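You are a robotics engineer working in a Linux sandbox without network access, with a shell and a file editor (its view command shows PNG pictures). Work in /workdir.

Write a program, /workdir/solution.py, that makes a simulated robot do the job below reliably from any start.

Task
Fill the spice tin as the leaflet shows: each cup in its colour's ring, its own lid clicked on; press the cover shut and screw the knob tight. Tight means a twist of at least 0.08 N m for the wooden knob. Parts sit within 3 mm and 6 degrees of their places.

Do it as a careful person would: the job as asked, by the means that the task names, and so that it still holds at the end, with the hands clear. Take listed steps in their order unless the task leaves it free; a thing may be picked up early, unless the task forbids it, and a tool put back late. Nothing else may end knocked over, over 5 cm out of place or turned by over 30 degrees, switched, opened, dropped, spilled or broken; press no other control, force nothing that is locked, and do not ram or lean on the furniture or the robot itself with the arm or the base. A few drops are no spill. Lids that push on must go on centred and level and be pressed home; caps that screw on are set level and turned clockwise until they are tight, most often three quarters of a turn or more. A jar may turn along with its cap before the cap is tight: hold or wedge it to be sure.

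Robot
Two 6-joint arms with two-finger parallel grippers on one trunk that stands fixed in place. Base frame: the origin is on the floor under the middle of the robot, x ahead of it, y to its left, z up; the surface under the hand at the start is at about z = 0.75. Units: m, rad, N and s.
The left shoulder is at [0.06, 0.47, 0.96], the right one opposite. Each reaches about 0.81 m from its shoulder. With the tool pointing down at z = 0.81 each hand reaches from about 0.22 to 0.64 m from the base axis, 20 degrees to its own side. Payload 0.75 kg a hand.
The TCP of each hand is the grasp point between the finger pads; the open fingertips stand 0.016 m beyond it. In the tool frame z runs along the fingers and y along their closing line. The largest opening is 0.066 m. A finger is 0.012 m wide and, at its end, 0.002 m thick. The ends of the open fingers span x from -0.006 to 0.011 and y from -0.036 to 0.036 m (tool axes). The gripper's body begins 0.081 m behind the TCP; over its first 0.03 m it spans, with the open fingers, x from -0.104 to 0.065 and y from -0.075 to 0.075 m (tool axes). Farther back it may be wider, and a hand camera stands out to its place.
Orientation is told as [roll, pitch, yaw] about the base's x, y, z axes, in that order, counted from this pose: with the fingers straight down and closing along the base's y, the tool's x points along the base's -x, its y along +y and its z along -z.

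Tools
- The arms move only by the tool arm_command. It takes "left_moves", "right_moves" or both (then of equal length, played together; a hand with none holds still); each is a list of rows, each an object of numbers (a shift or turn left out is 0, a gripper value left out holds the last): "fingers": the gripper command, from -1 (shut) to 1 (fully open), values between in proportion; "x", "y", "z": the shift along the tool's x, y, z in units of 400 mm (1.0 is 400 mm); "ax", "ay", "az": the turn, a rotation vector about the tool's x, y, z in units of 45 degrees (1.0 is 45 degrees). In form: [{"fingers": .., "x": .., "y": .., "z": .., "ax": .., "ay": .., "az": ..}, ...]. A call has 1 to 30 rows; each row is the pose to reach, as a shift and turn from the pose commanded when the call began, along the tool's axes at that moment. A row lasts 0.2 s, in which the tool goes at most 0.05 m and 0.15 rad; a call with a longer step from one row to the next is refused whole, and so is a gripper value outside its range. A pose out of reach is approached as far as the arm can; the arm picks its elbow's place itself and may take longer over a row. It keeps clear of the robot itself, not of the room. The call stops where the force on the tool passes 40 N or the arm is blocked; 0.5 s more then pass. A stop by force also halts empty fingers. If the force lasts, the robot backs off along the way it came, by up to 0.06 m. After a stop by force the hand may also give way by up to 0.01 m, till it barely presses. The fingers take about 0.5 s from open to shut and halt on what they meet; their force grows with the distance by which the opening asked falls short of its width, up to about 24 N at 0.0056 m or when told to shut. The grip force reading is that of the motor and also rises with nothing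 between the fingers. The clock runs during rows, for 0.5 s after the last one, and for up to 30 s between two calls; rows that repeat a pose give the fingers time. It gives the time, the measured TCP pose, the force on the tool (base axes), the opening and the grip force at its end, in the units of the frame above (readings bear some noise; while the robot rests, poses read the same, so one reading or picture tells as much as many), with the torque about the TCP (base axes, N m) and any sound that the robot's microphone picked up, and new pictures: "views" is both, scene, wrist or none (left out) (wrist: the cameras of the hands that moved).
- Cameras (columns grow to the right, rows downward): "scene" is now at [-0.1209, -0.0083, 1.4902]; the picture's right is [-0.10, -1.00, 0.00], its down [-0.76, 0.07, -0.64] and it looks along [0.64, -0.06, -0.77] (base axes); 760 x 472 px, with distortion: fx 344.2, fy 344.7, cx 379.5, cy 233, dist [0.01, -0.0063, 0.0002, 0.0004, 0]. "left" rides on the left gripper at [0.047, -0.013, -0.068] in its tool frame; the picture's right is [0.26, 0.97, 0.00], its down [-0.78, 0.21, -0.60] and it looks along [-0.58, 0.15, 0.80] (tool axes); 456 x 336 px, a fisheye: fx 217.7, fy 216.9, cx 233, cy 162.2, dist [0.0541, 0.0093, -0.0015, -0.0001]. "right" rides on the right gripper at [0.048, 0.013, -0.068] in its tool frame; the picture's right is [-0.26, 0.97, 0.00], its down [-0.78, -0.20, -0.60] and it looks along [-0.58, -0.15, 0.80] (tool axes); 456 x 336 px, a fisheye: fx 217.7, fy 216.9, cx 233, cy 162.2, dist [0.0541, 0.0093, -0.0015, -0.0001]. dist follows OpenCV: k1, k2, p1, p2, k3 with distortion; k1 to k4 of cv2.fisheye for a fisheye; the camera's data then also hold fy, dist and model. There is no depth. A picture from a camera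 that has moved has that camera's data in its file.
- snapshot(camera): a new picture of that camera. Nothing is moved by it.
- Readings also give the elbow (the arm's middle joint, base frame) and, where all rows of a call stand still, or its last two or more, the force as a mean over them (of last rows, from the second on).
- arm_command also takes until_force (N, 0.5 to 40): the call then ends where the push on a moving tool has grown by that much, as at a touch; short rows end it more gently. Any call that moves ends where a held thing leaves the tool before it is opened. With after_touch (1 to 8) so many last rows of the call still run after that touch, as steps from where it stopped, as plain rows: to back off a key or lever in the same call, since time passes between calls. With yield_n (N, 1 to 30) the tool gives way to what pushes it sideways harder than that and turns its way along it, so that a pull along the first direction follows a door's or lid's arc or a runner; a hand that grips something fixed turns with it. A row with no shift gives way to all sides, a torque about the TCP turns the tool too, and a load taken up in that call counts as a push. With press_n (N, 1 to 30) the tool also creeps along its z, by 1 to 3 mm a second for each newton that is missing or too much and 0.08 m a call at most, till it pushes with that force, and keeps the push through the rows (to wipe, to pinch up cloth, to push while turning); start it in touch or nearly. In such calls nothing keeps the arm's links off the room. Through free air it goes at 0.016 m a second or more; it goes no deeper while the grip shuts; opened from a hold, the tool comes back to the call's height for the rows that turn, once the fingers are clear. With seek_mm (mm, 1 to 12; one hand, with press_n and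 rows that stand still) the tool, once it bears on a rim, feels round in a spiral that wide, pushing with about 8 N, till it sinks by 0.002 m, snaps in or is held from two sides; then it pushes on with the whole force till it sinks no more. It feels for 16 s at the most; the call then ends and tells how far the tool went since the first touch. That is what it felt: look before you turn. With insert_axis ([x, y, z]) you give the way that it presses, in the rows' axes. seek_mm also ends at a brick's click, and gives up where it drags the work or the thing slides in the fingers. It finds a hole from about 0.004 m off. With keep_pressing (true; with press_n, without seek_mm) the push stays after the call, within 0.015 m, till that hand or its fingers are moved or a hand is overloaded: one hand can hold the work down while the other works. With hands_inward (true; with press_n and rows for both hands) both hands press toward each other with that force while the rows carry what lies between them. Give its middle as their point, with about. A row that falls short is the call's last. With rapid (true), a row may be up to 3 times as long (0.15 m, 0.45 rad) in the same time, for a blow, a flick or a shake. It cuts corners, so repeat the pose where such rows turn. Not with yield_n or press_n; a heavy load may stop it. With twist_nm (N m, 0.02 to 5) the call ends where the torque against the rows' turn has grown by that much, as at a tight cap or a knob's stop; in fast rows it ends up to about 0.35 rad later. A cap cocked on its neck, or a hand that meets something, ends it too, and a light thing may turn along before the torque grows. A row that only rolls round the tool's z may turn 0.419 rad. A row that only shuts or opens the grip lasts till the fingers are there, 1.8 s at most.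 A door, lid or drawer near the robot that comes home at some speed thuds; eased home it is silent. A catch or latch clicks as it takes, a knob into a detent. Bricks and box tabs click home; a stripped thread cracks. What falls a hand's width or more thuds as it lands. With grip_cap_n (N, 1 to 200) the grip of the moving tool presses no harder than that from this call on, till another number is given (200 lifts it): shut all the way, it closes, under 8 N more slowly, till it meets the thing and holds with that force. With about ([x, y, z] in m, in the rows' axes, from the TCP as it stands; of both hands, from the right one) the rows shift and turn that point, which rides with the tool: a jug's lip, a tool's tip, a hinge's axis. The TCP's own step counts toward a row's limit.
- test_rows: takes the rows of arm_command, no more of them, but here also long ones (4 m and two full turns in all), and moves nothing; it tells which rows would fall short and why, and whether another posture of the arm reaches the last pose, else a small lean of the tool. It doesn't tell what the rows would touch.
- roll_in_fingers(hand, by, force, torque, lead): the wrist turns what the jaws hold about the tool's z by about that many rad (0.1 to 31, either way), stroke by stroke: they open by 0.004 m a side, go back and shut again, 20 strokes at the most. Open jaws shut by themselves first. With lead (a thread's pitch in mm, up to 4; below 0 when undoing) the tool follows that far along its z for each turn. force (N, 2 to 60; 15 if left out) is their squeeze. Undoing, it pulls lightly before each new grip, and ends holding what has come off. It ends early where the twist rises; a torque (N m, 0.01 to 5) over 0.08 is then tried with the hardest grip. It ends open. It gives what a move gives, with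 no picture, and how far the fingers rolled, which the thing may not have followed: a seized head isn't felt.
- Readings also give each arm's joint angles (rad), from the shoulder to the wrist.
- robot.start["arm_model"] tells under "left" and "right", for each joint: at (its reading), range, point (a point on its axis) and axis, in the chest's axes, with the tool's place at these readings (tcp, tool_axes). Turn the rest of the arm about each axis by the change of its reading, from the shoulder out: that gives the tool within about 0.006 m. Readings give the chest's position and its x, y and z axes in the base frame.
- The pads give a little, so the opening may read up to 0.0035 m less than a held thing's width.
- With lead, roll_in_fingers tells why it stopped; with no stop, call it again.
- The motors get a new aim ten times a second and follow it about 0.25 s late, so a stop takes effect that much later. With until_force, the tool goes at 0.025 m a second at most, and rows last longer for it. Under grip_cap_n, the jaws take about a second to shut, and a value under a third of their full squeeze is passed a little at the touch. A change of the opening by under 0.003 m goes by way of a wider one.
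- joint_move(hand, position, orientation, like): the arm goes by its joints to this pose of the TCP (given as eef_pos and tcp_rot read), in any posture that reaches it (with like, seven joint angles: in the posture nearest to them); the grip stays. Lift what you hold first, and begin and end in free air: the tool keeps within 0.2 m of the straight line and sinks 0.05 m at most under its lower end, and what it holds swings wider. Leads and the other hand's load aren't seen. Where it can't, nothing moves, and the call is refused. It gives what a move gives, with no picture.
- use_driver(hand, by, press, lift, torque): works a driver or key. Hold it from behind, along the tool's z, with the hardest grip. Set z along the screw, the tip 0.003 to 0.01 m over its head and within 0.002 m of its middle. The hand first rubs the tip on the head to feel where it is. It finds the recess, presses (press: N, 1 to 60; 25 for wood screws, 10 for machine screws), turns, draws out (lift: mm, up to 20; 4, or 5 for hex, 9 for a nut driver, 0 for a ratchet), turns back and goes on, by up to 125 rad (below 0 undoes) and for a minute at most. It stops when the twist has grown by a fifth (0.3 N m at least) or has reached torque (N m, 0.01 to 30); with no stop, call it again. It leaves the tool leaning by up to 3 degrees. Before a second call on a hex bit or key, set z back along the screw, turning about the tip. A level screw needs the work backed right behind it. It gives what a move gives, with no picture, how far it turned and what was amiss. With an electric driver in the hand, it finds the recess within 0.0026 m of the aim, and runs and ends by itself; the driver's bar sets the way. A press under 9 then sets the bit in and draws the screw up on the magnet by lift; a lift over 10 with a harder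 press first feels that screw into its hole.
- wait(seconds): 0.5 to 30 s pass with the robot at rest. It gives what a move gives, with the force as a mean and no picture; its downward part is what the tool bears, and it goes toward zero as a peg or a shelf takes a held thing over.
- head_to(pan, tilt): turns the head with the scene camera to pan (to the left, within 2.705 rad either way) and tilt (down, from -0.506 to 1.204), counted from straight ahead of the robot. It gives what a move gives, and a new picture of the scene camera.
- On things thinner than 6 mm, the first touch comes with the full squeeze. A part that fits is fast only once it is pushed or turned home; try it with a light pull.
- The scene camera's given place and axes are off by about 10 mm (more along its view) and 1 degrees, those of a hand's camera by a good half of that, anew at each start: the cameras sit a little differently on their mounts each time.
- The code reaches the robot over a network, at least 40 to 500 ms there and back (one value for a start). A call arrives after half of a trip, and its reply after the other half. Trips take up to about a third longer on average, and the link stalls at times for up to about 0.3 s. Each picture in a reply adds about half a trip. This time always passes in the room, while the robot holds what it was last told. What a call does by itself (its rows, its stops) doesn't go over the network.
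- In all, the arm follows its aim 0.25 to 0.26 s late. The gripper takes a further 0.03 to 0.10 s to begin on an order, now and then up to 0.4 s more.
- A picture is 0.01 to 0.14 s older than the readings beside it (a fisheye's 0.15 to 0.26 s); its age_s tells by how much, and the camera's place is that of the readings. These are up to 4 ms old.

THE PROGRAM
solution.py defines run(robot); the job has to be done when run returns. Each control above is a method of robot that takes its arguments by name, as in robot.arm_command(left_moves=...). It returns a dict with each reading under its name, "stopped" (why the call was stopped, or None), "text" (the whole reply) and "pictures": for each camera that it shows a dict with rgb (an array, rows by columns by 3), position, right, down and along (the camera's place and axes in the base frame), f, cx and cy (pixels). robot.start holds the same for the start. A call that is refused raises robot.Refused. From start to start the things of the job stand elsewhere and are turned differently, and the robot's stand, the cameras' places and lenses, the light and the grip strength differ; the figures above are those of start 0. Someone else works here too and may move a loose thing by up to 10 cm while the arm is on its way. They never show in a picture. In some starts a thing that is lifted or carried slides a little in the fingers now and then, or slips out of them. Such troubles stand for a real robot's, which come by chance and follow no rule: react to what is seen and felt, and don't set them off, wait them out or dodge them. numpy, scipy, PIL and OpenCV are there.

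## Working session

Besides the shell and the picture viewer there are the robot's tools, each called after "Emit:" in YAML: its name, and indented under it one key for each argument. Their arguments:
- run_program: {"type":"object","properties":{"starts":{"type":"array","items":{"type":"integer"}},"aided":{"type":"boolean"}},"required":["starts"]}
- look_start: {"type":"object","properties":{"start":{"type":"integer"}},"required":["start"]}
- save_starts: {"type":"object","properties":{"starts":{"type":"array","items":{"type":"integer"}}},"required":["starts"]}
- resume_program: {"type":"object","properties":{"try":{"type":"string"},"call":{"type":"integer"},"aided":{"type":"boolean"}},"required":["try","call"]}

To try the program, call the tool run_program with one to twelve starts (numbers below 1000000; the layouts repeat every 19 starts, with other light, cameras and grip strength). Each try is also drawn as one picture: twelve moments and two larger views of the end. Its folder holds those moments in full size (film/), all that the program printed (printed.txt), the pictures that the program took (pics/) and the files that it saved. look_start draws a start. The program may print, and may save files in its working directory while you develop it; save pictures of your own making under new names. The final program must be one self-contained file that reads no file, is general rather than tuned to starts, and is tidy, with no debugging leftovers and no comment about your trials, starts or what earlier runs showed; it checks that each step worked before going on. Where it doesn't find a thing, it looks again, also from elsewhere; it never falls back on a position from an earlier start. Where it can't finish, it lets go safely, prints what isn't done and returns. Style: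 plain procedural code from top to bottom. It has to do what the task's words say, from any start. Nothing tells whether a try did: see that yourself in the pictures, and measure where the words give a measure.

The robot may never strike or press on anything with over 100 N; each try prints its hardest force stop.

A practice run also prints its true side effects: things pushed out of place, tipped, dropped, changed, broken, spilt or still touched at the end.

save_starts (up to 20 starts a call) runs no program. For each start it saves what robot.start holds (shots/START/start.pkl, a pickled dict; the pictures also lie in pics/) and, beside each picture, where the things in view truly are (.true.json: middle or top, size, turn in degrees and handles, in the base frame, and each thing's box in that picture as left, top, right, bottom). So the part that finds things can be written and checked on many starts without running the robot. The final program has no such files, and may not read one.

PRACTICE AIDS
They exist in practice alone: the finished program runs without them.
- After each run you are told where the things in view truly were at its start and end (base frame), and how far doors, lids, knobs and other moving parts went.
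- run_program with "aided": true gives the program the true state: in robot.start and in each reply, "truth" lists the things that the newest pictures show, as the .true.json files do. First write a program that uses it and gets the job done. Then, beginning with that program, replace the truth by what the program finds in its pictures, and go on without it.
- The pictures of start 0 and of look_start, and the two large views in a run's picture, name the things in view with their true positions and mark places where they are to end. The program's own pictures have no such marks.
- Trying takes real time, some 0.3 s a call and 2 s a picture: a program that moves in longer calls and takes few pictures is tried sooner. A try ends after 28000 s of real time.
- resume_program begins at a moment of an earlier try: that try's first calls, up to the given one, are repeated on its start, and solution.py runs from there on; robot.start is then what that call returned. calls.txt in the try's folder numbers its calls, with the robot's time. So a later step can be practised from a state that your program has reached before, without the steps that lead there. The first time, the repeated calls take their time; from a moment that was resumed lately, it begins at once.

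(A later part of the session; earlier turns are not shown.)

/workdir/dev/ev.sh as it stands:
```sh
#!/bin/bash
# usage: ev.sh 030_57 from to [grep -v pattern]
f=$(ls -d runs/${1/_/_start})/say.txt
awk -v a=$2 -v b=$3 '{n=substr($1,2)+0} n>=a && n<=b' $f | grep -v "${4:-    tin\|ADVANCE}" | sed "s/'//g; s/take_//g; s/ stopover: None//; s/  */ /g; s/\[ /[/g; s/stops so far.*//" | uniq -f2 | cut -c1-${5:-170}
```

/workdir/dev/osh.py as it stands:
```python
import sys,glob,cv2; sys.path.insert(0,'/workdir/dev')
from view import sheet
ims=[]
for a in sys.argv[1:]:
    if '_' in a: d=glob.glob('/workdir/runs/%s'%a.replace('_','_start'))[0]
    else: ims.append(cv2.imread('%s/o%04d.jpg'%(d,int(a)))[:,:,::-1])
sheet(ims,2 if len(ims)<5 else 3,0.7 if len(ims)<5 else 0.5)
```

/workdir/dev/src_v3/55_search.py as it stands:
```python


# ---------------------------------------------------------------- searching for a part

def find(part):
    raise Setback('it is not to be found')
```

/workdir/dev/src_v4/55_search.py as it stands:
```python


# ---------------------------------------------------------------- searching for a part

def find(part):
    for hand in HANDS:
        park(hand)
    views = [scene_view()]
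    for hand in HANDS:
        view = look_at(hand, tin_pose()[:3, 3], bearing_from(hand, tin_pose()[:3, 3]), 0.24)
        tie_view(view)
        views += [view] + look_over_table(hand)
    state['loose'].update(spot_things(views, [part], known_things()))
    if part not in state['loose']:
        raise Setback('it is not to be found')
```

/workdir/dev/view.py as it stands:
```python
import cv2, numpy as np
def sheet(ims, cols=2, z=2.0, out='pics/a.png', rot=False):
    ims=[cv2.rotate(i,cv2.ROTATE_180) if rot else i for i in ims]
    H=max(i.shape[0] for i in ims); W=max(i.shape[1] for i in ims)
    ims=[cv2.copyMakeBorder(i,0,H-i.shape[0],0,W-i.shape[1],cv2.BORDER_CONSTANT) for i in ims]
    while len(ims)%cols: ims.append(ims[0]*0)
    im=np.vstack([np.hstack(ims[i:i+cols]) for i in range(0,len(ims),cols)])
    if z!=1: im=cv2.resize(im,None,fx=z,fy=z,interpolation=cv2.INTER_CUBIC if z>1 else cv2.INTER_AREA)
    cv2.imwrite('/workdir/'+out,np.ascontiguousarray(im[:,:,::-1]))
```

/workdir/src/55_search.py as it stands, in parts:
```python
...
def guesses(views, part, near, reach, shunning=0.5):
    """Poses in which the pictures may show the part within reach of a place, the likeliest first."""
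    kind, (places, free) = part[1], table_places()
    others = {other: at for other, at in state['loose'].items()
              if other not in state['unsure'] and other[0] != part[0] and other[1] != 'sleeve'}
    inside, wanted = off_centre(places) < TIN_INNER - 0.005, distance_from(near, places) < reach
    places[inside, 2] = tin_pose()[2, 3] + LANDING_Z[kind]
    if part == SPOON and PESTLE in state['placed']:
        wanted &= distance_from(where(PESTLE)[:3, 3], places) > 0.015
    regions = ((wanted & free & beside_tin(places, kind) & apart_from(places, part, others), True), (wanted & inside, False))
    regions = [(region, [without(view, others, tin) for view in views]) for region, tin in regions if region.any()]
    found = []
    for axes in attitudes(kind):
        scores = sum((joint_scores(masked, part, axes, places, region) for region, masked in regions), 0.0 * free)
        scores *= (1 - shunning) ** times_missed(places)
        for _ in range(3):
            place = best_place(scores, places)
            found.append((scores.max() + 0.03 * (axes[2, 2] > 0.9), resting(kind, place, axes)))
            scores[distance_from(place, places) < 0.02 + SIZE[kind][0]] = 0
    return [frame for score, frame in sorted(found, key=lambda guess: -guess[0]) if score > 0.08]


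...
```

Emit:
resume_program:
  try: "035_start201"
  call: 32

```text
start 201: the program ran to its end; ended at 232 s after 96 calls; force stops 0; side effects: none; picture: runs/036_start201/film.png
truly, at the start (base frame, m): green spice cup middle [0.253, 0.07, 0.779], turned -88.0 degrees; brown spice cup middle [0.28, 0.39, 0.779], turned -90.0 degrees; yellow spice cup middle [0.258, 0.296, 0.779], turned 93.0 degrees; red spice cup middle [0.363, 0.378, 0.779], turned 14.0 degrees; blue spice cup middle [0.484, 0.459, 0.779], turned -171.0 degrees; orange spice cup middle [0.42, 0.183, 0.779], turned 94.0 degrees; black spice cup middle [0.44, 0.3, 0.779], turned -90.0 degrees; brass spice spoon middle [0.52, 0.39, 0.786], turned -90.0 degrees; brass pestle middle [0.52, 0.21, 0.787], turned -90.0 degrees; green cup lid middle [0.28, -0.18, 0.764], turned -90.0 degrees; brown cup lid middle [0.258, 0.224, 0.764], turned 103.0 degrees; yellow cup lid middle [0.287, -0.384, 0.763], turned 74.0 degrees; red cup lid middle [0.28, -0.26, 0.764], turned -90.0 degrees; blue cup lid middle [0.334, 0.466, 0.763], turned -59.0 degrees; orange cup lid middle [0.28, -0.1, 0.764], turned -90.0 degrees; black cup lid middle [0.52, 0.3, 0.764], turned -90.0 degrees
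truly, at the end (base frame, m): green spice cup middle [0.253, 0.07, 0.779], turned -88.0 degrees; brown spice cup middle [0.28, 0.39, 0.779], turned -90.0 degrees; yellow spice cup middle [0.258, 0.296, 0.779], turned 93.0 degrees; red spice cup middle [0.363, 0.378, 0.779], turned 14.0 degrees; blue spice cup middle [0.484, 0.459, 0.779], turned -171.0 degrees; orange spice cup middle [0.42, 0.183, 0.779], turned 94.0 degrees; black spice cup middle [0.399, 0.04, 0.783], turned -121.0 degrees; brass spice spoon middle [0.358, -0.035, 0.79], turned -91.0 degrees; brass pestle middle [0.357, 0.114, 0.791], turned 0.0 degrees; green cup lid middle [0.28, -0.18, 0.764], turned -90.0 degrees; brown cup lid middle [0.258, 0.224, 0.764], turned 103.0 degrees; yellow cup lid middle [0.287, -0.384, 0.763], turned 74.0 degrees; red cup lid middle [0.28, -0.26, 0.764], turned -90.0 degrees; blue cup lid middle [0.334, 0.466, 0.763], turned -59.0 degrees; orange cup lid middle [0.28, -0.1, 0.764], turned -90.0 degrees; black cup lid middle [0.52, 0.3, 0.764], turned -90.0 degrees
brass pestle: it is not where it was
```

```bash
cd /workdir; sed -i 's/scores.max() + 0.03 \* (axes\[2, 2\] > 0.9)/scores.max() + 0.06 * (axes[2, 2] > 0.9)/; s/if score > 0.08\]/if score > 0.1]/' src/55_search.py; grep -n "0.06 \*\|score > " src/55_search.py; grep -H PRINT runs/035_start{193,199,195,192,200}/say.txt | grep -v "wooden knob: it is not\|fingers did not\|filled" | cut -c1-120; dev/ev.sh 035_193 488 530 | cut -c1-170 | head -30
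```

```text
31:            found.append((scores.max() + 0.06 * (axes[2, 2] > 0.9), resting(kind, place, axes)))
33:    return [frame for score, frame in sorted(found, key=lambda guess: -guess[0]) if score > 0.1]
runs/035_start193/say.txt:[499 780] PRINT wooden knob: no hand can reach it
runs/035_start199/say.txt:[313 513] PRINT black lid: it is not where it was
runs/035_start199/say.txt:[444 728] PRINT brown lid: it does not go into its place
runs/035_start199/say.txt:[570 936] PRINT orange lid: it lies badly in the fingers
runs/035_start199/say.txt:[589 979] PRINT orange lid: it lies badly in the fingers
runs/035_start195/say.txt:[419 669] PRINT black lid: it does not go into its place
runs/035_start195/say.txt:[942 1885] PRINT Not finished: gave up on the wooden knob. Still to do: wooden knob.
runs/035_start192/say.txt:[117 222] PRINT black cup: it lies badly in the fingers
runs/035_start200/say.txt:[140 310] PRINT yellow cup: it is not where it was
runs/035_start200/say.txt:[344 697] PRINT green cup: it does not go into its place
[488 762] guesses 0.04 58 [0.588 -0.021] 0.0 [0.584 -0.021] 1.4 [0.584 -0.021] 1.4 [0.592 -0.014] 1.4 [0.588 -0.041] 1.4
[488 762] EXAMINED wooden-knob [0.588 -0.021 0.773] True 0.80 0.77 0.00 0.56 0.75 0.00 0.49 0.65 0.00 0.60 0.49 0.00 0.42 0.38 0.00 [0.588 -0.021 0.759] tilt 0.00
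[489 768] travel right [0.446 -0.013 0.898] room 32.8 err [0.7 0.7 -4.5 -4. -2.6 -4.4]
[494 773] grasped steel-cover tool [445.5 -14. 848.1] F [-8.4, -9.0, 0.88] T [-0.08, -0.14, 0.01] gap 27.3
[499 780] SLID TIN [-42.4 42.4 0. ] [16.1 -20.9 0. ]
[499 780] PRINT wooden knob: no hand can reach it
[504 793] travel right [0.32 -0.47 1. ] room 39.4 err [-1.1 3. -0.7 -2.4 6.6 7.4]
[505 798] travel left [0.432 0.006 0.898] room 34.6 err [0.7 -0.3 0.3 1.6 -1. -1.1]
[509 802] grasped steel-cover tool [433. 5.4 848.8] F [-0.87, 0.17, 3.58] T [0.22, -0.07, 0.09] gap 27.0
[514 808] SLID TIN [-28.3 28.3 0. ] [41.1 -48.8 0. ]
[514 808] PLAN wooden-knob {hand: right, lean: 0.8, cost: 1.12, yaw: 1.18, leave_yaw: 0.26, stopover: (array([0.303, 0.129, 0.759]), 0.0)}
[515 815] travel left [0.32 0.47 1. ] room 66.1 err [-0.1 -0.6 0.3 0.4 3. 4.8]
[516 820] travel right [0.585 -0.027 0.837] room 24.8 err [2.2 -4.7 -0.3 -6.5 -6.6 -4.8]
[517 820] locate wooden-knob True 0.78 0.78 0.72 0.72 0.73 0.75 0.44 0.45 moved [-0.3 0.2 0. ] tilt [1.6 0.3]
[520 824] grasped wooden-knob tool [586.2 -26.1 788.4] F [-4.55, -3.39, 3.01] T [-0.02, 0.1, 0.01] gap 28.4
[522 826] in hand wooden-knob KEPT 0.80/0.85 52 slid [0.3 0.3 2.9 -4. -8. 4.3] near [0.3 0.2 2.9 -2.5 -3.8 1.4] gap 28.4
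[522 826] held seat [181.5 -51.6 -11.4] tilt [10.8 -2.9]
[524 835] travel right [0.296 0.126 0.868] room 15.8 err [-1.3 -1.7 0.2 -3.1 6.9 10.4]
[525 835] in hand wooden-knob KEPT 0.81/0.87 54 slid [0.3 -0.1 0.1 0.3 3.3 -0.1] gap 28.4
[525 835] held seat [-109.8 90.5 -6.1] tilt [8.5 3.6]
```

```bash
cd /workdir; dev/ev.sh 035_199 380 440 "    tin\|ADVANCE\|travel" 175 | head -60
```

```text
[384 642] set down tool [255.5 -2.6 829.1] F [-1.4, -0.2, -3.7] T [-0.02, -0.09, 0.01] gap 65.9
[384 642] PLAN brown-lid {hand: right, lean: 0.0, cost: 0.25, yaw: -0.13, leave_yaw: -0.65,}
[387 654] locate brown-lid True 0.95 0.95 0.94 0.59 0.95 0.95 0.94 0.93 moved [-1.5 1.1 0.1] tilt [-0.6 0.7]
[391 660] grasped brown-lid tool [253.2 1.3 778.4] F [-1.58, -4.43, 2.32] T [-0.1, -0.03, 0.06] gap 52.2
[393 662] in hand brown-lid KEPT 0.97/0.96 76 slid [-1.8 -0.6 1.8 2.5 -17.2 0.1] near [-1.6 -0.5 1.5 5.8 -6. 0. ] gap 52.2
[393 662] held seat [-204.5 74.7 33.8] tilt [3.8 11.5]
[395 665] in hand brown-lid KEPT 0.94/0.94 77 slid [-0. -0. -0. 1.2 -7.2 0. ] gap 52.2
[395 665] held seat [-0.8 0.2 40.3] tilt [-2.1 1.2]
[397 667] in hand brown-lid KEPT 0.89/0.85 73 slid [0.1 0.1 -0.2 -11.2 -7.3 -0.1] gap 52.2
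[397 667] held seat [0.9 1.9 14.5] tilt [-4.8 -6.4]
[400 670] hover brown-lid [-0.5 -0.2 10.3]
[402 676] FEEL brown-lid [5.3, 5.3] [1.4 1.3 5.3] False tool [458. -77.9 825.2] F [-4.3, -4.7, 3.4] T [-0.11, 0.05, 0.07] gap 52.2
[404 677] in hand brown-lid KEPT 0.87/0.77 69 slid [-0. 0.1 -0.5 1. -4.7 -0.2] gap 52.2
[404 677] held seat [1.5 1.6 4.5] tilt [-10.9 -10.5]
[406 679] in hand brown-lid KEPT 0.94/0.84 74 slid [0.2 0.1 -0.8 4. 2.2 -0.2] gap 52.2
[406 679] held seat [-0.3 -1.5 17.2] tilt [-1.9 -0.8]
[408 680] in hand brown-lid KEPT 0.94/0.83 74 slid [0. 0.1 -0.6 1.3 -2.3 -0.2] gap 52.2
[408 680] held seat [-0. 1.8 14.2] tilt [-3.2 -0.9]
[409 682] hover brown-lid [0. -0.5 10. ]
[411 687] FEEL brown-lid [4.1, 4.5] [1. 0.6 4.5] False tool [457.9 -78. 824.5] F [-7.8, -7.9, 2.3] T [0.04, -0.05, 0.06] gap 52.2
[413 688] in hand brown-lid KEPT 0.90/0.76 71 slid [0. 0.1 -0.6 0.1 -4.6 -0.2] gap 52.2
[413 688] held seat [1. 0.8 4.2] tilt [-1.9 -0.7]
[415 690] in hand brown-lid KEPT 0.94/0.74 74 slid [0. 0.1 -0.6 2.2 -4.8 -0.1] gap 52.2
[415 690] held seat [0.1 0.3 19.6] tilt [0.6 0.8]
[417 691] in hand brown-lid KEPT 0.89/0.78 70 slid [0.1 0.1 -0.7 3.3 -3.7 -0.1] gap 52.2
[417 691] held seat [0.5 0.5 15.9] tilt [-5.6 -3.5]
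[420 695] hover brown-lid [-0.3 0.2 10.2]
[422 700] FEEL brown-lid [4.7, 4.9] [2.1 2.6 4.9] False tool [458.8 -76.2 824.8] F [-3.2, -2.7, 5.2] T [-0.12, 0.14, 0.02] gap 52.2
[424 702] in hand brown-lid KEPT 0.86/0.73 68 slid [0. 0.1 -0.6 2. -2.7 -0.1] gap 52.2
[424 702] held seat [2.1 2.4 4.4] tilt [-9.7 -7.1]
[426 703] in hand brown-lid KEPT 0.95/0.76 75 slid [-0. 0.1 -0.6 3.7 -4. -0.1] gap 52.2
[426 703] held seat [0.8 -0.6 15.9] tilt [3.4 4.7]
[428 705] in hand brown-lid KEPT 0.87/0.68 69 slid [-0. 0.1 -0.6 2.5 -4.4 -0.2] gap 52.2
[428 705] held seat [0.9 0.6 12.8] tilt [-4.8 -3. ]
[429 706] hover brown-lid [0.4 0.1 10.8]
[431 712] FEEL brown-lid [4.4, 4.5] [-0.3 1.3 4.5] False tool [456.3 -77.1 824.5] F [-3.0, -2.6, 4.8] T [-0.12, 0.02, 0.03] gap 51.8
[433 713] in hand brown-lid NEW 0.91/0.59 69 slid [-0.1 0.1 -0.7 -0.9 -26.4 -0.2] gap 51.8
[433 713] held seat [-0.5 1.6 4.6] tilt [-23.2 13.3]
[435 715] in hand brown-lid KEPT 0.92/0.92 69 slid [-0.2 0. 0.2 1. -5.4 -0. ] gap 51.8
[435 715] held seat [-1.2 -0.1 19.1] tilt [-16. 23.7]
[437 716] in hand brown-lid KEPT 0.87/0.87 66 slid [-0.1 -0. 0.1 0.8 -3.7 0.1] gap 51.8
[437 716] held seat [0. 1.5 13.2] tilt [-3.4 -5.4]
[439 719] hover brown-lid [-0.5 -0.4 10.5]
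```

```bash
cd /workdir; dev/ev.sh 035_199 394 470 "in hand\|ADVANCE\|travel\|held seat" 150 | tail -42; grep "brown-cup" runs/035_start199/say.txt | grep "SEATED\|lowered"; python dev/osh.py 035_199 397 404 417 433
```

```text
[395 665] tin right True 0.59 186 [0.3 -0. 0. 0. 0.5 0.4] at [402. -46.9 779.8]
[397 667] tin right True 0.58 166 [0. -0.2 0.1 -0.7 0.8 1.8] at [402. -47. 779.9]
[400 670] hover brown-lid [-0.5 -0.2 10.3]
[402 676] FEEL brown-lid [5.3, 5.3] [1.4 1.3 5.3] False tool [458. -77.9 825.2] F [-4.3, -4.7, 3.4] T [-0.11, 0.05, 0.07] gap 52.2
[404 677] tin right True 0.61 163 [0.1 -0.2 -0. -0.6 0.6 3.6] at [402.1 -47.1 779.9]
[406 679] tin right True 0.60 176 [-0.2 0.4 -0.1 -0.3 0.6 1.4] at [402. -47. 779.9]
[408 680] tin right True 0.59 166 [0.1 0.1 0.1 -0.2 0.6 -0.2] at [402.1 -46.9 779.9]
[409 682] hover brown-lid [0. -0.5 10. ]
[411 687] FEEL brown-lid [4.1, 4.5] [1. 0.6 4.5] False tool [457.9 -78. 824.5] F [-7.8, -7.9, 2.3] T [0.04, -0.05, 0.06] gap 52.2
[413 688] tin right True 0.59 160 [0. -0. 0.3 -0.2 0.3 0.8] at [402.1 -46.9 779.9]
[415 690] tin right True 0.62 183 [-0.1 0.3 -0.1 -0.2 0.6 0.4] at [402. -46.8 779.9]
[417 691] tin right True 0.61 173 [0. -0.1 0. -0.4 0.5 0.2] at [402. -46.9 779.9]
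[420 695] hover brown-lid [-0.3 0.2 10.2]
[422 700] FEEL brown-lid [4.7, 4.9] [2.1 2.6 4.9] False tool [458.8 -76.2 824.8] F [-3.2, -2.7, 5.2] T [-0.12, 0.14, 0.02] gap 52.2
[424 702] tin right True 0.61 163 [0. -0.2 0.3 -0.8 0.5 2. ] at [402.1 -47. 779.9]
[426 703] tin right True 0.60 173 [-0.1 0.3 0. -0.2 0.4 -0.5] at [402.1 -46.9 779.9]
[428 705] tin right True 0.61 172 [-0.3 0.2 0. -0.6 0.3 0.8] at [402. -46.8 779.9]
[429 706] hover brown-lid [0.4 0.1 10.8]
[431 712] FEEL brown-lid [4.4, 4.5] [-0.3 1.3 4.5] False tool [456.3 -77.1 824.5] F [-3.0, -2.6, 4.8] T [-0.12, 0.02, 0.03] gap 51.8
[433 713] tin right True 0.59 157 [0.1 -0. 0.2 -0.2 -0. -0.5] at [402.1 -46.8 779.9]
[435 715] tin right True 0.61 177 [-0.2 0.2 -0.1 -0.3 0.4 0.3] at [402. -46.8 779.9]
[437 716] tin right True 0.61 176 [-0.6 -0.5 -0.5 -0.9 0.8 1.6] at [401.8 -46.9 779.9]
[439 719] hover brown-lid [-0.5 -0.4 10.5]
[441 725] FEEL brown-lid [5.6, 6.2] [2.3 0.6 6.2] False tool [458.8 -78.6 824.9] F [-5.5, -6.1, 3.9] T [-0.07, 0.05, 0.08] gap 51.8
[443 726] tin right True 0.63 173 [0.3 -0.1 0.3 -0.1 0. -2. ] at [402.1 -47. 779.9]
[444 728] PRINT brown lid: it does not go into its place
[453 744] set down tool [391.3 -197.5 827.5] F [-0.3, -0.4, -5.0] T [0.0, -0.1, -0.09] gap 65.9
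[453 744] PLAN brown-lid {hand: right, lean: 0.0, cost: 0.21, yaw: -0.13, leave_yaw: -0.65,}
[455 747] locate brown-lid True 0.92 0.92 0.69 0.76 0.81 0.73 0.62 0.72 moved [-0.3 0. 0. ] tilt [0.5 -1.2]
[458 752] grasped brown-lid tool [393.2 -197.9 776.4] F [2.05, 1.7, 1.82] T [-0.03, -0.03, 0.0] gap 51.8
[460 753] tin right True 0.73 150 [-0. -0.4 0.1 1.3 -0.3 0.1] at [402.1 -47.2 779.9]
[462 759] tin right True 0.61 193 [0.1 0.4 0.2 -0.3 0.2 1. ] at [402.1 -47. 779.9]
[464 761] tin right True 0.63 177 [-0.2 -0.1 0.2 -0.5 0.4 0.7] at [402.1 -47.1 779.9]
[468 765] hover brown-lid [0.1 -1.4 8.8]
[470 771] FEEL brown-lid [4.2, 4.2] [1. 0.4 4.2] False tool [458.2 -78.6 822. ] F [-4.6, -5.1, 6.0] T [-0.11, 0.04, 0.08] gap 51.8
[153 274]   lowered brown-cup [12.8, 9.2, -0.5] snapped False tool [455.3 -80.5 807.3] F [2.7, -3.4, 1.6] T [0.01, 0.05, -0.01] gap 46.6
[157 278]  SEATED brown-cup 0.59 47 seat [-1.1  1.  -0.3] tilt [ 1.5 -3.1] snapped False
```

View /workdir/pics/a.png

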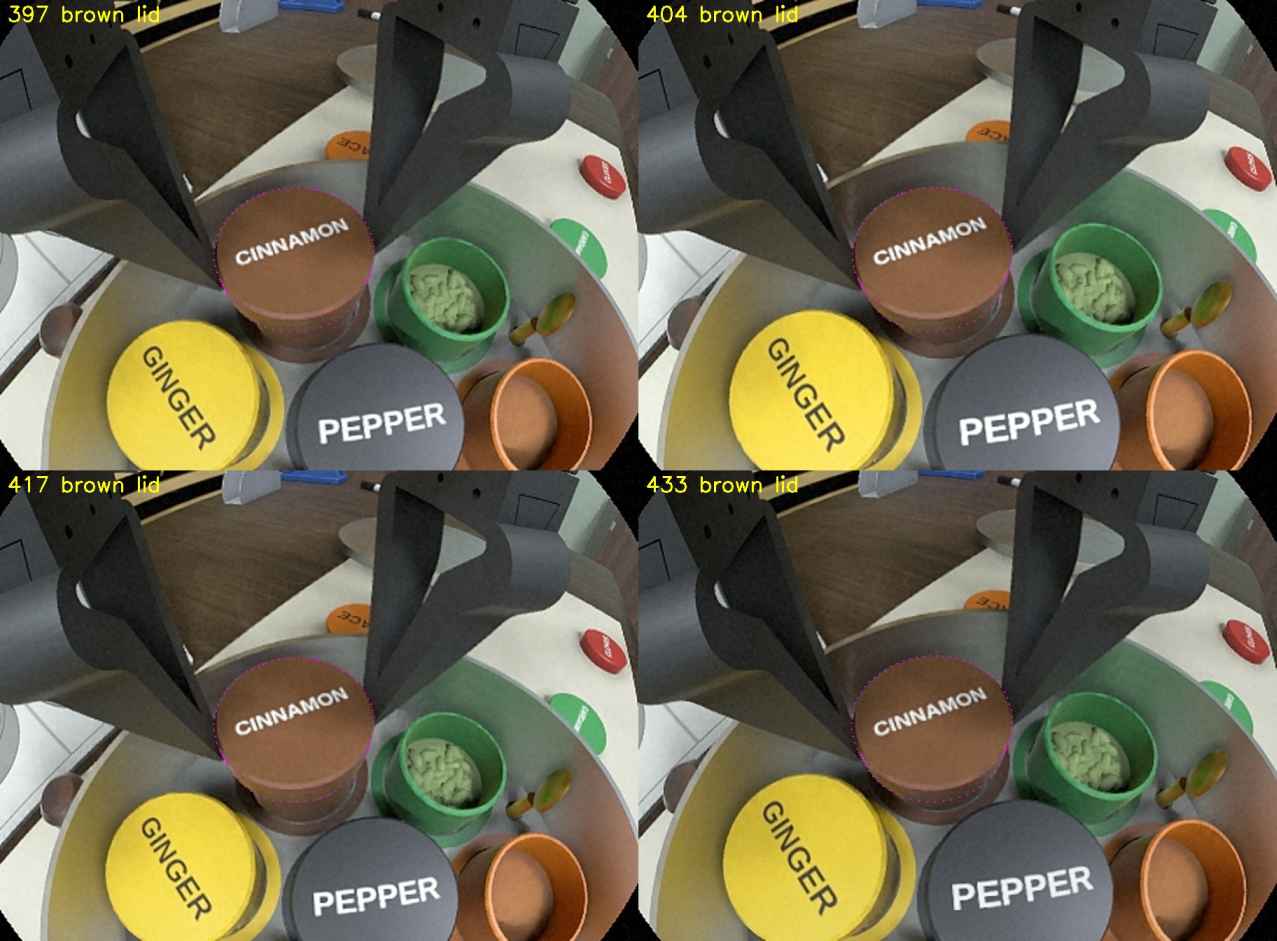

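```bash
cd /workdir; P="in hand\|ADVANCE\|travel\|held seat\|    tin\|PLAN\|locate\|grasped"; dev/ev.sh 035_199 470 495 "$P" 150 | head -14; echo; dev/ev.sh 035_195 360 450 "$P" 150 | head -24;  grep "black-cup" runs/035_start195/say.txt | grep "SEATED"; echo; dev/ev.sh 035_200 285 380 "$P" 150 | head -24; for d in runs/032* runs/035*; do grep -h "FEEL\|lowered" $d/say.txt | awk '/FEEL/{f++} /lowered/{split($4,a,"-"); print a[2], f+0; f=0}'; done | sort | uniq -c | tr '\n' ';'
```

```text
[470 771] FEEL brown-lid [4.2, 4.2] [1. 0.4 4.2] False tool [458.2 -78.6 822. ] F [-4.6, -5.1, 6.0] T [-0.11, 0.04, 0.08] gap 51.8
[471 771] ! arm_command heard: snap
[471 772] lowered brown-lid [4.2, 4.2, -0.7] snapped True tool [457.4 -79.1 817. ] F [-0.1, -1.6, 8.8] T [0.04, 0.2, 0.09] gap 51.8
[475 776] SEATED brown-lid 0.89 88 seat [1.1 -0.8 -0.4] tilt [1.8 -2.3] snapped True
[491 804] hover red-lid [0.7 0.4 11.3]
[493 810] FEEL red-lid [4.9, 5.1] [-0.5 0.7 5.1] False tool [402.1 17.6 823.4] F [-5.2, -5.2, 3.8] T [-0.09, -0.03, 0.05] gap 52.5

[371 612] hover black-lid [-0.1 -0.2 9.3]
[373 618] FEEL black-lid [4.0, 3.7] [0.1 0.7 3.7] False tool [446.7 -58.4 823.3] F [2.7, -6.0, -1.1] T [-0.04, -0.09, 0.03] gap 52.5
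[383 626] hover black-lid [-0. -0.4 10.5]
[385 631] FEEL black-lid [7.0, 5.6] [1.7 -0. 5.6] False tool [445.5 -56.3 821.9] F [5.0, -5.7, -0.7] T [-0.03, -0.12, 0.03] gap 52.5
[393 637] hover black-lid [-0.3 -0.2 10.5]
[395 643] FEEL black-lid [6.8, 4.8] [1.7 0.1 4.8] False tool [445.4 -55.7 821. ] F [8.9, -11.7, -0.3] T [0.05, -0.03, 0.02] gap 52.5
[405 651] hover black-lid [0. -0.3 10.9]
[407 656] FEEL black-lid [6.8, 4.8] [1.5 1.3 4.8] False tool [445.2 -55.1 821.2] F [7.8, -9.3, -0.6] T [0.03, 0.09, -0.05] gap 52.5
[414 661] hover black-lid [-0.3 -0.1 9.5]
[416 667] FEEL black-lid [6.8, 6.7] [1.1 -1. 6.7] False tool [445.2 -57.1 823. ] F [6.7, -9.4, 0.2] T [0.16, 0.01, 0.03] gap 52.5
[419 669] PRINT black lid: it does not go into its place
[428 686] set down tool [294.3 -7.4 826.3] F [-0.1, 0.3, -4.1] T [-0.08, -0.09, 0.03] gap 66.0
[445 718] hover black-lid [-0.6 -0.1 10.3]
[447 723] FEEL black-lid [4.2, 0.2] [-0.2 -1.4 0.2] False tool [448. -63.9 819.5] F [-5.3, -5.0, 1.2] T [0.02, 0.07, 0.05] gap 52.0
[448 723] ! arm_command heard: snap
[448 724] lowered black-lid [4.2, 0.2, -1.8] snapped True tool [448.5 -62.8 817.4] F [6.3, 7.0, 9.8] T [-0.04, 0.1, -0.06] gap 52.0
[122 228]  SEATED black-cup 0.64 51 seat [-1.   0.3 -0.3] tilt [-0.7 -1.3] snapped False

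[285 602] SEATED red-cup 0.91 72 seat [0.4 -0.5 -0.2] tilt [1.1 0.5] snapped False
[299 632] hover green-cup [-0.1 0.1 21.9]
[311 648] hover green-cup [-0.4 0.2 20.8]
[313 654] FEEL green-cup [14.1, 13.0] [1. 1.3 13. ] False tool [456.3 -215.3 820.8] F [-8.0, -6.3, 2.6] T [0.06, -0.14, 0.07] gap 47.0
[321 664] hover green-cup [0.3 0.2 20.9]
[329 673] hover green-cup [0.3 0.6 20.7]
[338 685] hover green-cup [-0.2 -0. 20.1]
[340 691] FEEL green-cup [15.0, 12.0] [0.4 1.7 12. ] False tool [455.4 -215.8 819.7] F [0.8, 0.4, 1.8] T [0.13, 0.08, 0.08] gap 46.4
[344 697] PRINT green cup: it does not go into its place
[356 725] set down tool [406.2 -300.4 853.2] F [-0.6, 0.2, -5.4] T [0.04, -0.13, -0.02] gap 62.1
[372 756] hover green-cup [-0.1 0. 21. ]
[376 761] lowered green-cup [13.1, 8.1, -1.8] snapped False tool [454.4 -219.6 808.3] F [0.9, -0.2, 3.5] T [-0.06, 0.19, 0.05] gap 46.1
[380 766] SEATED green-cup 0.83 65 seat [-0.1 0.3 -0.2] tilt [-1.8 -2.1] snapped False
     11 cover 0;     10 cover 1;    111 cup 0;     36 cup 1;      4 cup 2;      3 cup 3;     68 lid 0;     88 lid 1;      3 lid 2;      1 lid 3;      2 lid 6;     20 pestle 0;      4 pestle 1;      9 spoon 0;     11 spoon 1;      2 spoon 2;
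```

```bash
cd /workdir; dev/ev.sh 035_200 286 346 "ADVANCE\|    tin" 170 | head -50; python dev/osh.py 035_200 294 304 325 342 2>&1 | tail -1; ls runs/035_start200/o03[0-4]*
```

```text
[286 610] travel right [0.313 -0.008 0.853] room 19.3 err [-0.3 1. 1.3 4.1 -2.4 2.1]
[287 610] locate green-cup True 0.72 0.72 0.72 0.62 0.56 0.80 0.74 0.72 moved [-2.8 1.5 -0.7] tilt [-1.4 -0.5]
[290 616] grasped green-cup tool [310.5 -6.6 803.6] F [0.58, 1.23, 4.06] T [-0.29, -0.04, 0.0] gap 47.0
[292 618] in hand green-cup KEPT 0.98/0.99 81 slid [-1.8 -0.4 2. 1.9 -1. -0.8] near [-1.7 -0.4 1.9 2.6 -0.7 -0.6] gap 47.0
[292 618] held seat [-137.5 216.8 68.8] tilt [3.5 8.6]
[293 625] travel right [0.453 -0.219 0.884] room 13.3 err [-1.4 1.2 0.3 9. -1.2 6.1]
[294 625] in hand green-cup KEPT 0.86/0.84 70 slid [0.1 -0. -0.3 1.3 1.1 -0.5] gap 47.0
[294 625] held seat [-1.6 1.4 74.4] tilt [-1.5 -9.4]
[296 628] in hand green-cup NEW 0.84/0.61 70 slid [-0.1 -0.9 0.9 14.3 5.5 -4. ] gap 47.0
[296 628] held seat [-0.9 1.7 24.5] tilt [14.7 -18.4]
[299 632] hover green-cup [-0.1 0.1 21.9]
[303 638] in hand green-cup NEW 0.88/0.34 49 slid [3.2 0.3 -3.2 -5.7 107. 2. ] gap 47.0
[303 638] held seat [-1.2 -0.7 8.7] tilt [-25.8 -90.9]
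[305 640] in hand green-cup KEPT 0.78/0.65 64 slid [-0.6 0.1 0.2 -5.3 -11.7 2.4] gap 47.0
[305 640] held seat [-1.4 2.4 30.7] tilt [-29.9 -98.6]
[307 642] in hand green-cup KEPT 0.57/0.76 45 slid [0.2 0.9 -3.5 -5.6 1.8 1.3] gap 47.0
[307 642] held seat [-0.1 -1.7 23.7] tilt [-1.3 -2.7]
[311 648] hover green-cup [-0.4 0.2 20.8]
[313 654] FEEL green-cup [14.1, 13.0] [1. 1.3 13. ] False tool [456.3 -215.3 820.8] F [-8.0, -6.3, 2.6] T [0.06, -0.14, 0.07] gap 47.0
[315 656] in hand green-cup KEPT 0.85/0.82 51 slid [0.7 0.2 -0.5 -8.5 60.7 5. ] gap 47.0
[315 656] held seat [1.7 1.3 13.2] tilt [-2.7 0.2]
[317 658] in hand green-cup KEPT 0.78/0.72 62 slid [0.2 0.4 -0.7 3.1 34.9 -2.8] gap 47.0
[317 658] held seat [0.8 0.7 32.3] tilt [-2.8 -3.3]
[319 660] in hand green-cup KEPT 0.69/0.74 52 slid [0.6 1.3 -4.7 -20.1 23. 8.2] gap 46.4
[319 660] held seat [0.5 0.4 24.1] tilt [-0.1 -2.5]
[321 664] hover green-cup [0.3 0.2 20.9]
[324 667] in hand green-cup KEPT 0.88/0.79 51 slid [0.7 0.1 -0.4 -8. 62.8 4.7] gap 46.4
[324 667] held seat [1.4 0.8 13. ] tilt [-7.5 -3.4]
[326 669] in hand green-cup KEPT 0.81/0.65 65 slid [0.7 0.3 -0.7 6.4 55.2 -5.3] gap 46.4
[326 669] held seat [0.7 0.1 30.8] tilt [-6.2 -2.7]
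[328 671] in hand green-cup KEPT 0.77/0.65 64 slid [0.3 0.1 0. -5.5 19.4 2.8] gap 46.4
[328 671] held seat [1. 0.9 27.1] tilt [-2.4 -3.7]
[329 673] hover green-cup [0.3 0.6 20.7]
[333 678] in hand green-cup NEW 0.71/0.27 36 slid [1.9 0.5 -0.9 -6.9 20.7 2.8] gap 46.4
[333 678] held seat [2.5 2.3 12.1] tilt [-28.4 -15.1]
[335 681] in hand green-cup KEPT 0.53/0.45 41 slid [-0.7 0.3 0.2 -8.1 6.4 3.8] gap 46.4
[335 681] held seat [-0.2 1.8 27.8] tilt [-14. -18.3]
[337 683] in hand green-cup KEPT 0.67/0.53 50 slid [4. 0.8 -4.9 -7.4 1.7 3.6] gap 46.4
[337 683] held seat [-0.5 0.3 23.9] tilt [4. 3.]
[338 685] hover green-cup [-0.2 -0. 20.1]
[340 691] FEEL green-cup [15.0, 12.0] [0.4 1.7 12. ] False tool [455.4 -215.8 819.7] F [0.8, 0.4, 1.8] T [0.13, 0.08, 0.08] gap 46.4
[343 694] in hand green-cup KEPT 0.54/0.37 27 slid [2.1 0.9 -1.8 -8. -25.9 4. ] gap 46.1
[343 694] held seat [-0.4 -0.2 10.6] tilt [-4.8 6.9]
[344 697] PRINT green cup: it does not go into its place
TypeError: 'NoneType' object is not subscriptable
runs/035_start200/o0303.jpg
runs/035_start200/o0305.jpg
runs/035_start200/o0307.jpg
runs/035_start200/o0315.jpg
runs/035_start200/o0317.jpg
runs/035_start200/o0319.jpg
runs/035_start200/o0324.jpg
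runs/035_start200/o0326.jpg
runs/035_start200/o0328.jpg
runs/035_start200/o0333.jpg
runs/035_start200/o0335.jpg
runs/035_start200/o0337.jpg
runs/035_start200/o0343.jpg
```

```bash
cd /workdir; python dev/osh.py 035_200 296 303 305 307 315 317 326 335 343
```

```text
(no output)
```

View /workdir/pics/a.png

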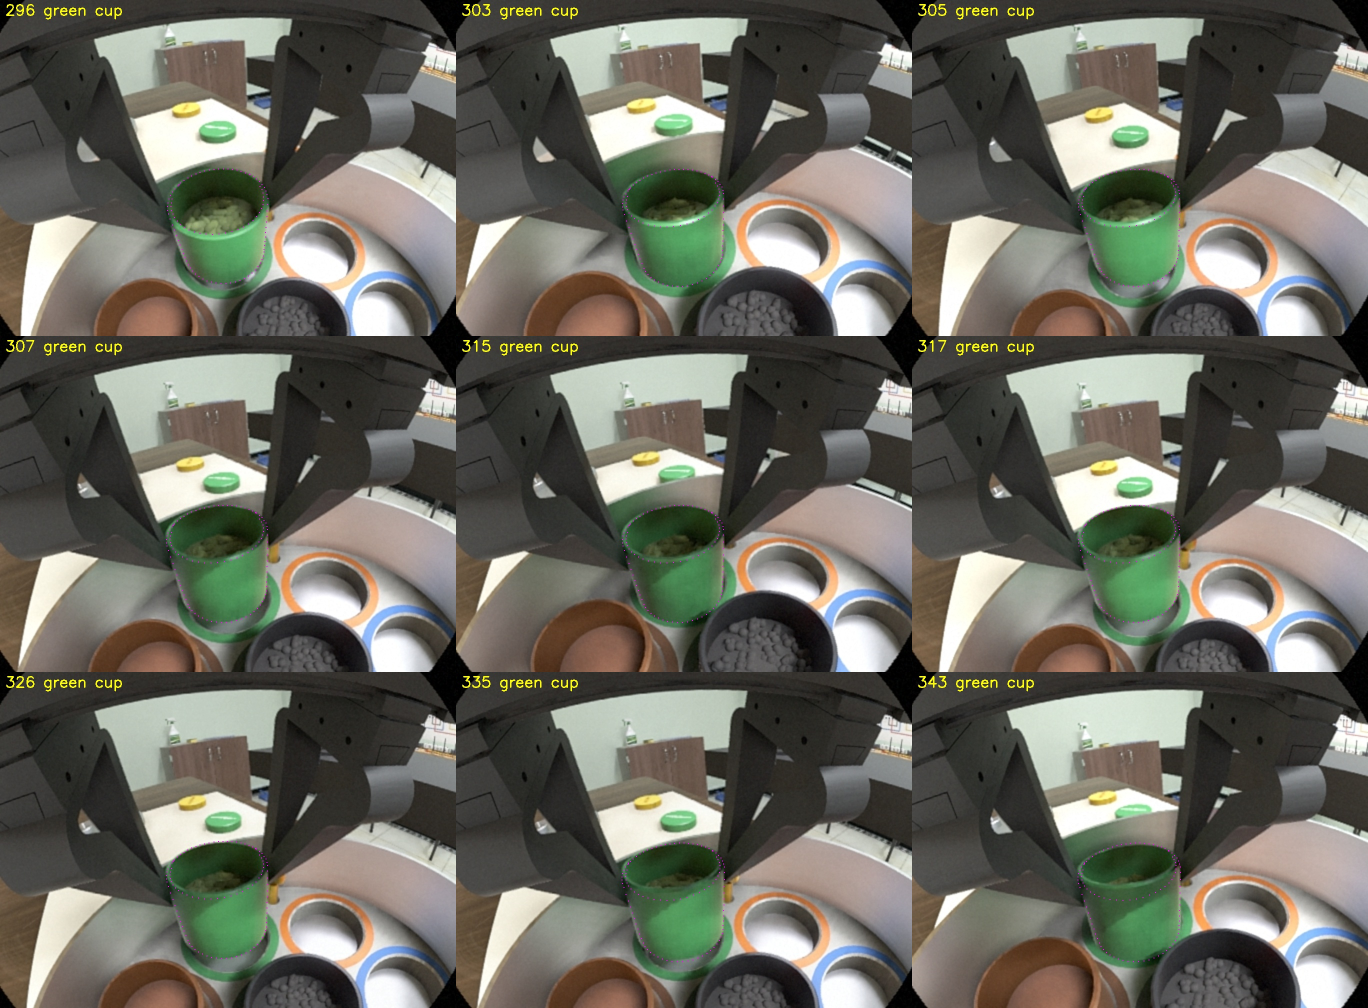

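```bash
cd /workdir; dev/ev.sh 035_192 104 135 "ADVANCE\|    tin" 170 | head -18; echo; dev/ev.sh 035_199 556 612 "ADVANCE\|    tin" 170 | head -40; python dev/osh.py 035_199 565 570 584 589 2>&1 | tail -1;  ls runs/035_start199/o05[6-9]* runs/035_start192/o01[01]*
```

```text
[104 199] SEATED brass-spoon 0.69 42 seat [2.4 -0.4 0.1] tilt [1.8 -1.4] snapped False
[104 199] PLAN black-cup {hand: right, lean: 0.6, cost: 1.27, yaw: 0.79, leave_yaw: 1.57,}
[105 206] travel right [0.484 0.087 0.85 ] room 19.0 err [-1.8 -0.1 3.4 4.1 -0.4 2.9]
[106 206] locate black-cup True 0.70 0.70 0.48 0.69 0.69 0.39 0.24 0.38 moved [1.3 2.5 -0.9] tilt [1.9 -0.8]
[113 215] grasped black-cup tool [486. 89. 795.9] F [-0.72, -1.18, 2.94] T [-0.06, -0.07, 0.01] gap 46.5
[115 216] in hand black-cup KEPT 0.82/0.79 67 slid [-1.4 -0. 0. -6.1 6.9 4.3] near [-1.4 0. 0. -8.1 5.2 2.3] gap 46.5
[115 216] held seat [43.6 260.7 72. ] tilt [10.6 3. ]
[116 222] travel right [0.445 -0.174 0.874] room 13.5 err [0.5 -1.4 -0.5 -9.1 3.2 -7.3]
[117 222] in hand black-cup KEPT 0.83/0.73 69 slid [0.3 0.1 -0.1 -2.4 5.1 1.7] gap 46.5
[117 222] held seat [1.2 -1.1 73.4] tilt [0.9 9.8]
[117 222] PRINT black cup: it lies badly in the fingers
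[121 229] travel right [0.564 -0.265 0.874] room 20.3 err [-1.2 0.1 1. 5.3 -6.2 -0.4]
[126 236] set down tool [563.5 -266.6 843.8] F [0.0, 0.5, -4.8] T [0.01, -0.12, 0.0] gap 61.5
[126 236] PLAN black-cup {hand: right, lean: 0.0, cost: 0.02, yaw: -1.18, leave_yaw: 0.65,}
[128 244] travel right [0.567 -0.26 0.85 ] room 15.2 err [0.7 -1. 1.8 9.2 -0.7 0.1]
[129 244] locate black-cup True 0.66 0.66 0.68 0.65 0.59 0.66 0.58 0.65 moved [-0.7 -2.5 0. ] tilt [1.1 -0.1]
[133 250] grasped black-cup tool [566.6 -261.9 800. ] F [-0.88, 0.28, 3.84] T [-0.19, 0.11, 0.08] gap 46.5
[135 252] in hand black-cup KEPT 0.87/0.80 71 slid [-1.6 -0.1 2.4 -6.9 3.8 0. ] near [-1.6 -0.1 2.2 -5.1 1.1 -0.1] gap 46.5

[556 905] ! arm_command heard: snap
[559 910] SEATED blue-lid 0.62 60 seat [-0.8 0.4 -0.2] tilt [-0.1 -1.1] snapped True
[559 910] PLAN orange-lid {hand: right, lean: 0.0, cost: 0.4, yaw: 0.52, leave_yaw: 1.05,}
[560 920] travel left [0.32 0.47 1. ] room 42.1 err [-4.1 0. 1.1 -1.8 3.5 4.2]
[561 924] travel right [0.495 -0.202 0.827] room 33.4 err [0.4 -0.9 -1.5 -8.5 2.7 2.3]
[562 924] locate orange-lid True 0.95 0.95 0.95 0.95 0.95 0.95 0.62 0.84 moved [2.3 0.5 0.5] tilt [-1.2 0.9]
[566 930] grasped orange-lid tool [497.1 -200.8 776.8] F [2.67, 1.28, 0.28] T [0.04, -0.07, -0.05] gap 52.5
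[568 932] in hand orange-lid KEPT 0.94/0.94 76 slid [-1.1 -0.4 0.7 0.5 -15.6 -0.1] near [-0.9 -0.4 0.4 1.5 -4.5 -0.2] gap 52.5
[568 932] held seat [148.9 -121. 35.9] tilt [-0.2 1.7]
[569 936] travel right [0.348 -0.078 0.856] room 15.8 err [2.8 2.3 3. 1.5 -5.4 1.4]
[570 936] in hand orange-lid KEPT 0.93/0.90 75 slid [0.1 0. -0.1 -3. -4.7 -0. ] gap 52.5
[570 936] held seat [3.2 3.2 41.2] tilt [-5.2 -1.6]
[570 936] PRINT orange lid: it lies badly in the fingers
[574 943] travel right [0.254 -0.118 0.856] room 27.3 err [0.7 -0.2 0.8 -0.7 -0.1 -7.3]
[579 950] set down tool [251.9 -121.2 826.9] F [-0.8, -0.3, -4.5] T [0.04, -0.09, -0.01] gap 65.9
[579 950] PLAN orange-lid {hand: right, lean: 0.5, cost: 1.72, yaw: 1.83, leave_yaw: -1.83,}
[580 960] travel right [0.254 -0.123 0.827] room 17.9 err [3.2 2. -0. 4. -5.8 -7.4]
[581 960] locate orange-lid True 0.88 0.88 0.59 0.91 0.75 0.58 0.71 0.61 moved [-0.5 -0.6 0.1] tilt [2. -1.1]
[584 965] grasped orange-lid tool [253.7 -122.6 777.8] F [-2.36, -2.86, 3.13] T [-0.06, 0.01, 0.0] gap 51.4
[586 967] in hand orange-lid KEPT 0.61/0.84 42 slid [-0.6 -0. -0.6 1.1 37.6 -0.6] near [-1.3 -0.4 1.1 7.4 -0. -2. ] gap 51.4
[586 967] held seat [-95.7 -40.1 36.4] tilt [10.4 -1.9]
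[588 979] travel right [0.348 -0.075 0.856] room 12.6 err [-0.4 -0.8 1.9 1.8 -4.4 -3.5]
[589 979] in hand orange-lid NEW 0.94/0.74 66 slid [-0. -0.1 0.7 3.5 -7.1 -1.8] gap 51.8
[589 979] held seat [-1.2 -3.4 39.5] tilt [2. 2.4]
[589 979] PRINT orange lid: it lies badly in the fingers
[594 995] travel right [0.531 -0.254 0.857] room 31.5 err [-0.4 -0.2 2.2 2.3 -3. -1.4]
[599 1002] set down tool [528.2 -253.3 825.1] F [-1.7, -0.5, -5.2] T [0.05, -0.08, 0.0] gap 65.9
[599 1002] PLAN orange-lid {hand: right, lean: 0.5, cost: 1.59, yaw: 1.96, leave_yaw: -1.83,}
[600 1008] travel right [0.53 -0.252 0.827] room 51.0 err [0. -0.7 1.3 -0.7 -2.6 0.5]
[601 1008] locate orange-lid True 0.96 0.96 0.67 0.80 0.51 0.50 0.83 0.63 moved [-0.2 -1.5 0. ] tilt [-1.6 -0.7]
[604 1013] grasped orange-lid tool [533.1 -253.7 778.3] F [-3.55, -1.03, 3.43] T [-0.06, 0.13, 0.04] gap 52.2
[606 1015] in hand orange-lid KEPT 0.97/0.87 69 slid [-0.9 -0.5 0.3 6.8 -3.9 -3.8] near [-0.8 -0.5 0.1 8.2 0.1 -2.1] gap 52.2
[606 1015] held seat [186.2 -169. 34.1] tilt [-1.3 -2.2]
[608 1027] travel right [0.348 -0.076 0.856] room 12.6 err [-0.4 0.5 1.2 -1.8 -2.1 -3. ]
[609 1027] in hand orange-lid KEPT 0.94/0.77 67 slid [-0. -0. 0.6 1.7 -7.3 -0.9] gap 52.2
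[609 1027] held seat [-1.5 -1.2 39.3] tilt [-1.6 0.4]
[611 1029] in hand orange-lid NEW 0.97/0.75 69 slid [0. 0. 0.5 0.7 -8.7 -0.4] gap 52.2
[611 1029] held seat [-0.2 1.3 13.7] tilt [1.3 8.1]
TypeError: 'NoneType' object is not subscriptable
runs/035_start192/o0104.jpg
runs/035_start192/o0106.jpg
runs/035_start192/o0115.jpg
runs/035_start192/o0117.jpg
runs/035_start199/o0562.jpg
runs/035_start199/o0568.jpg
runs/035_start199/o0570.jpg
runs/035_start199/o0581.jpg
runs/035_start199/o0586.jpg
runs/035_start199/o0589.jpg
```

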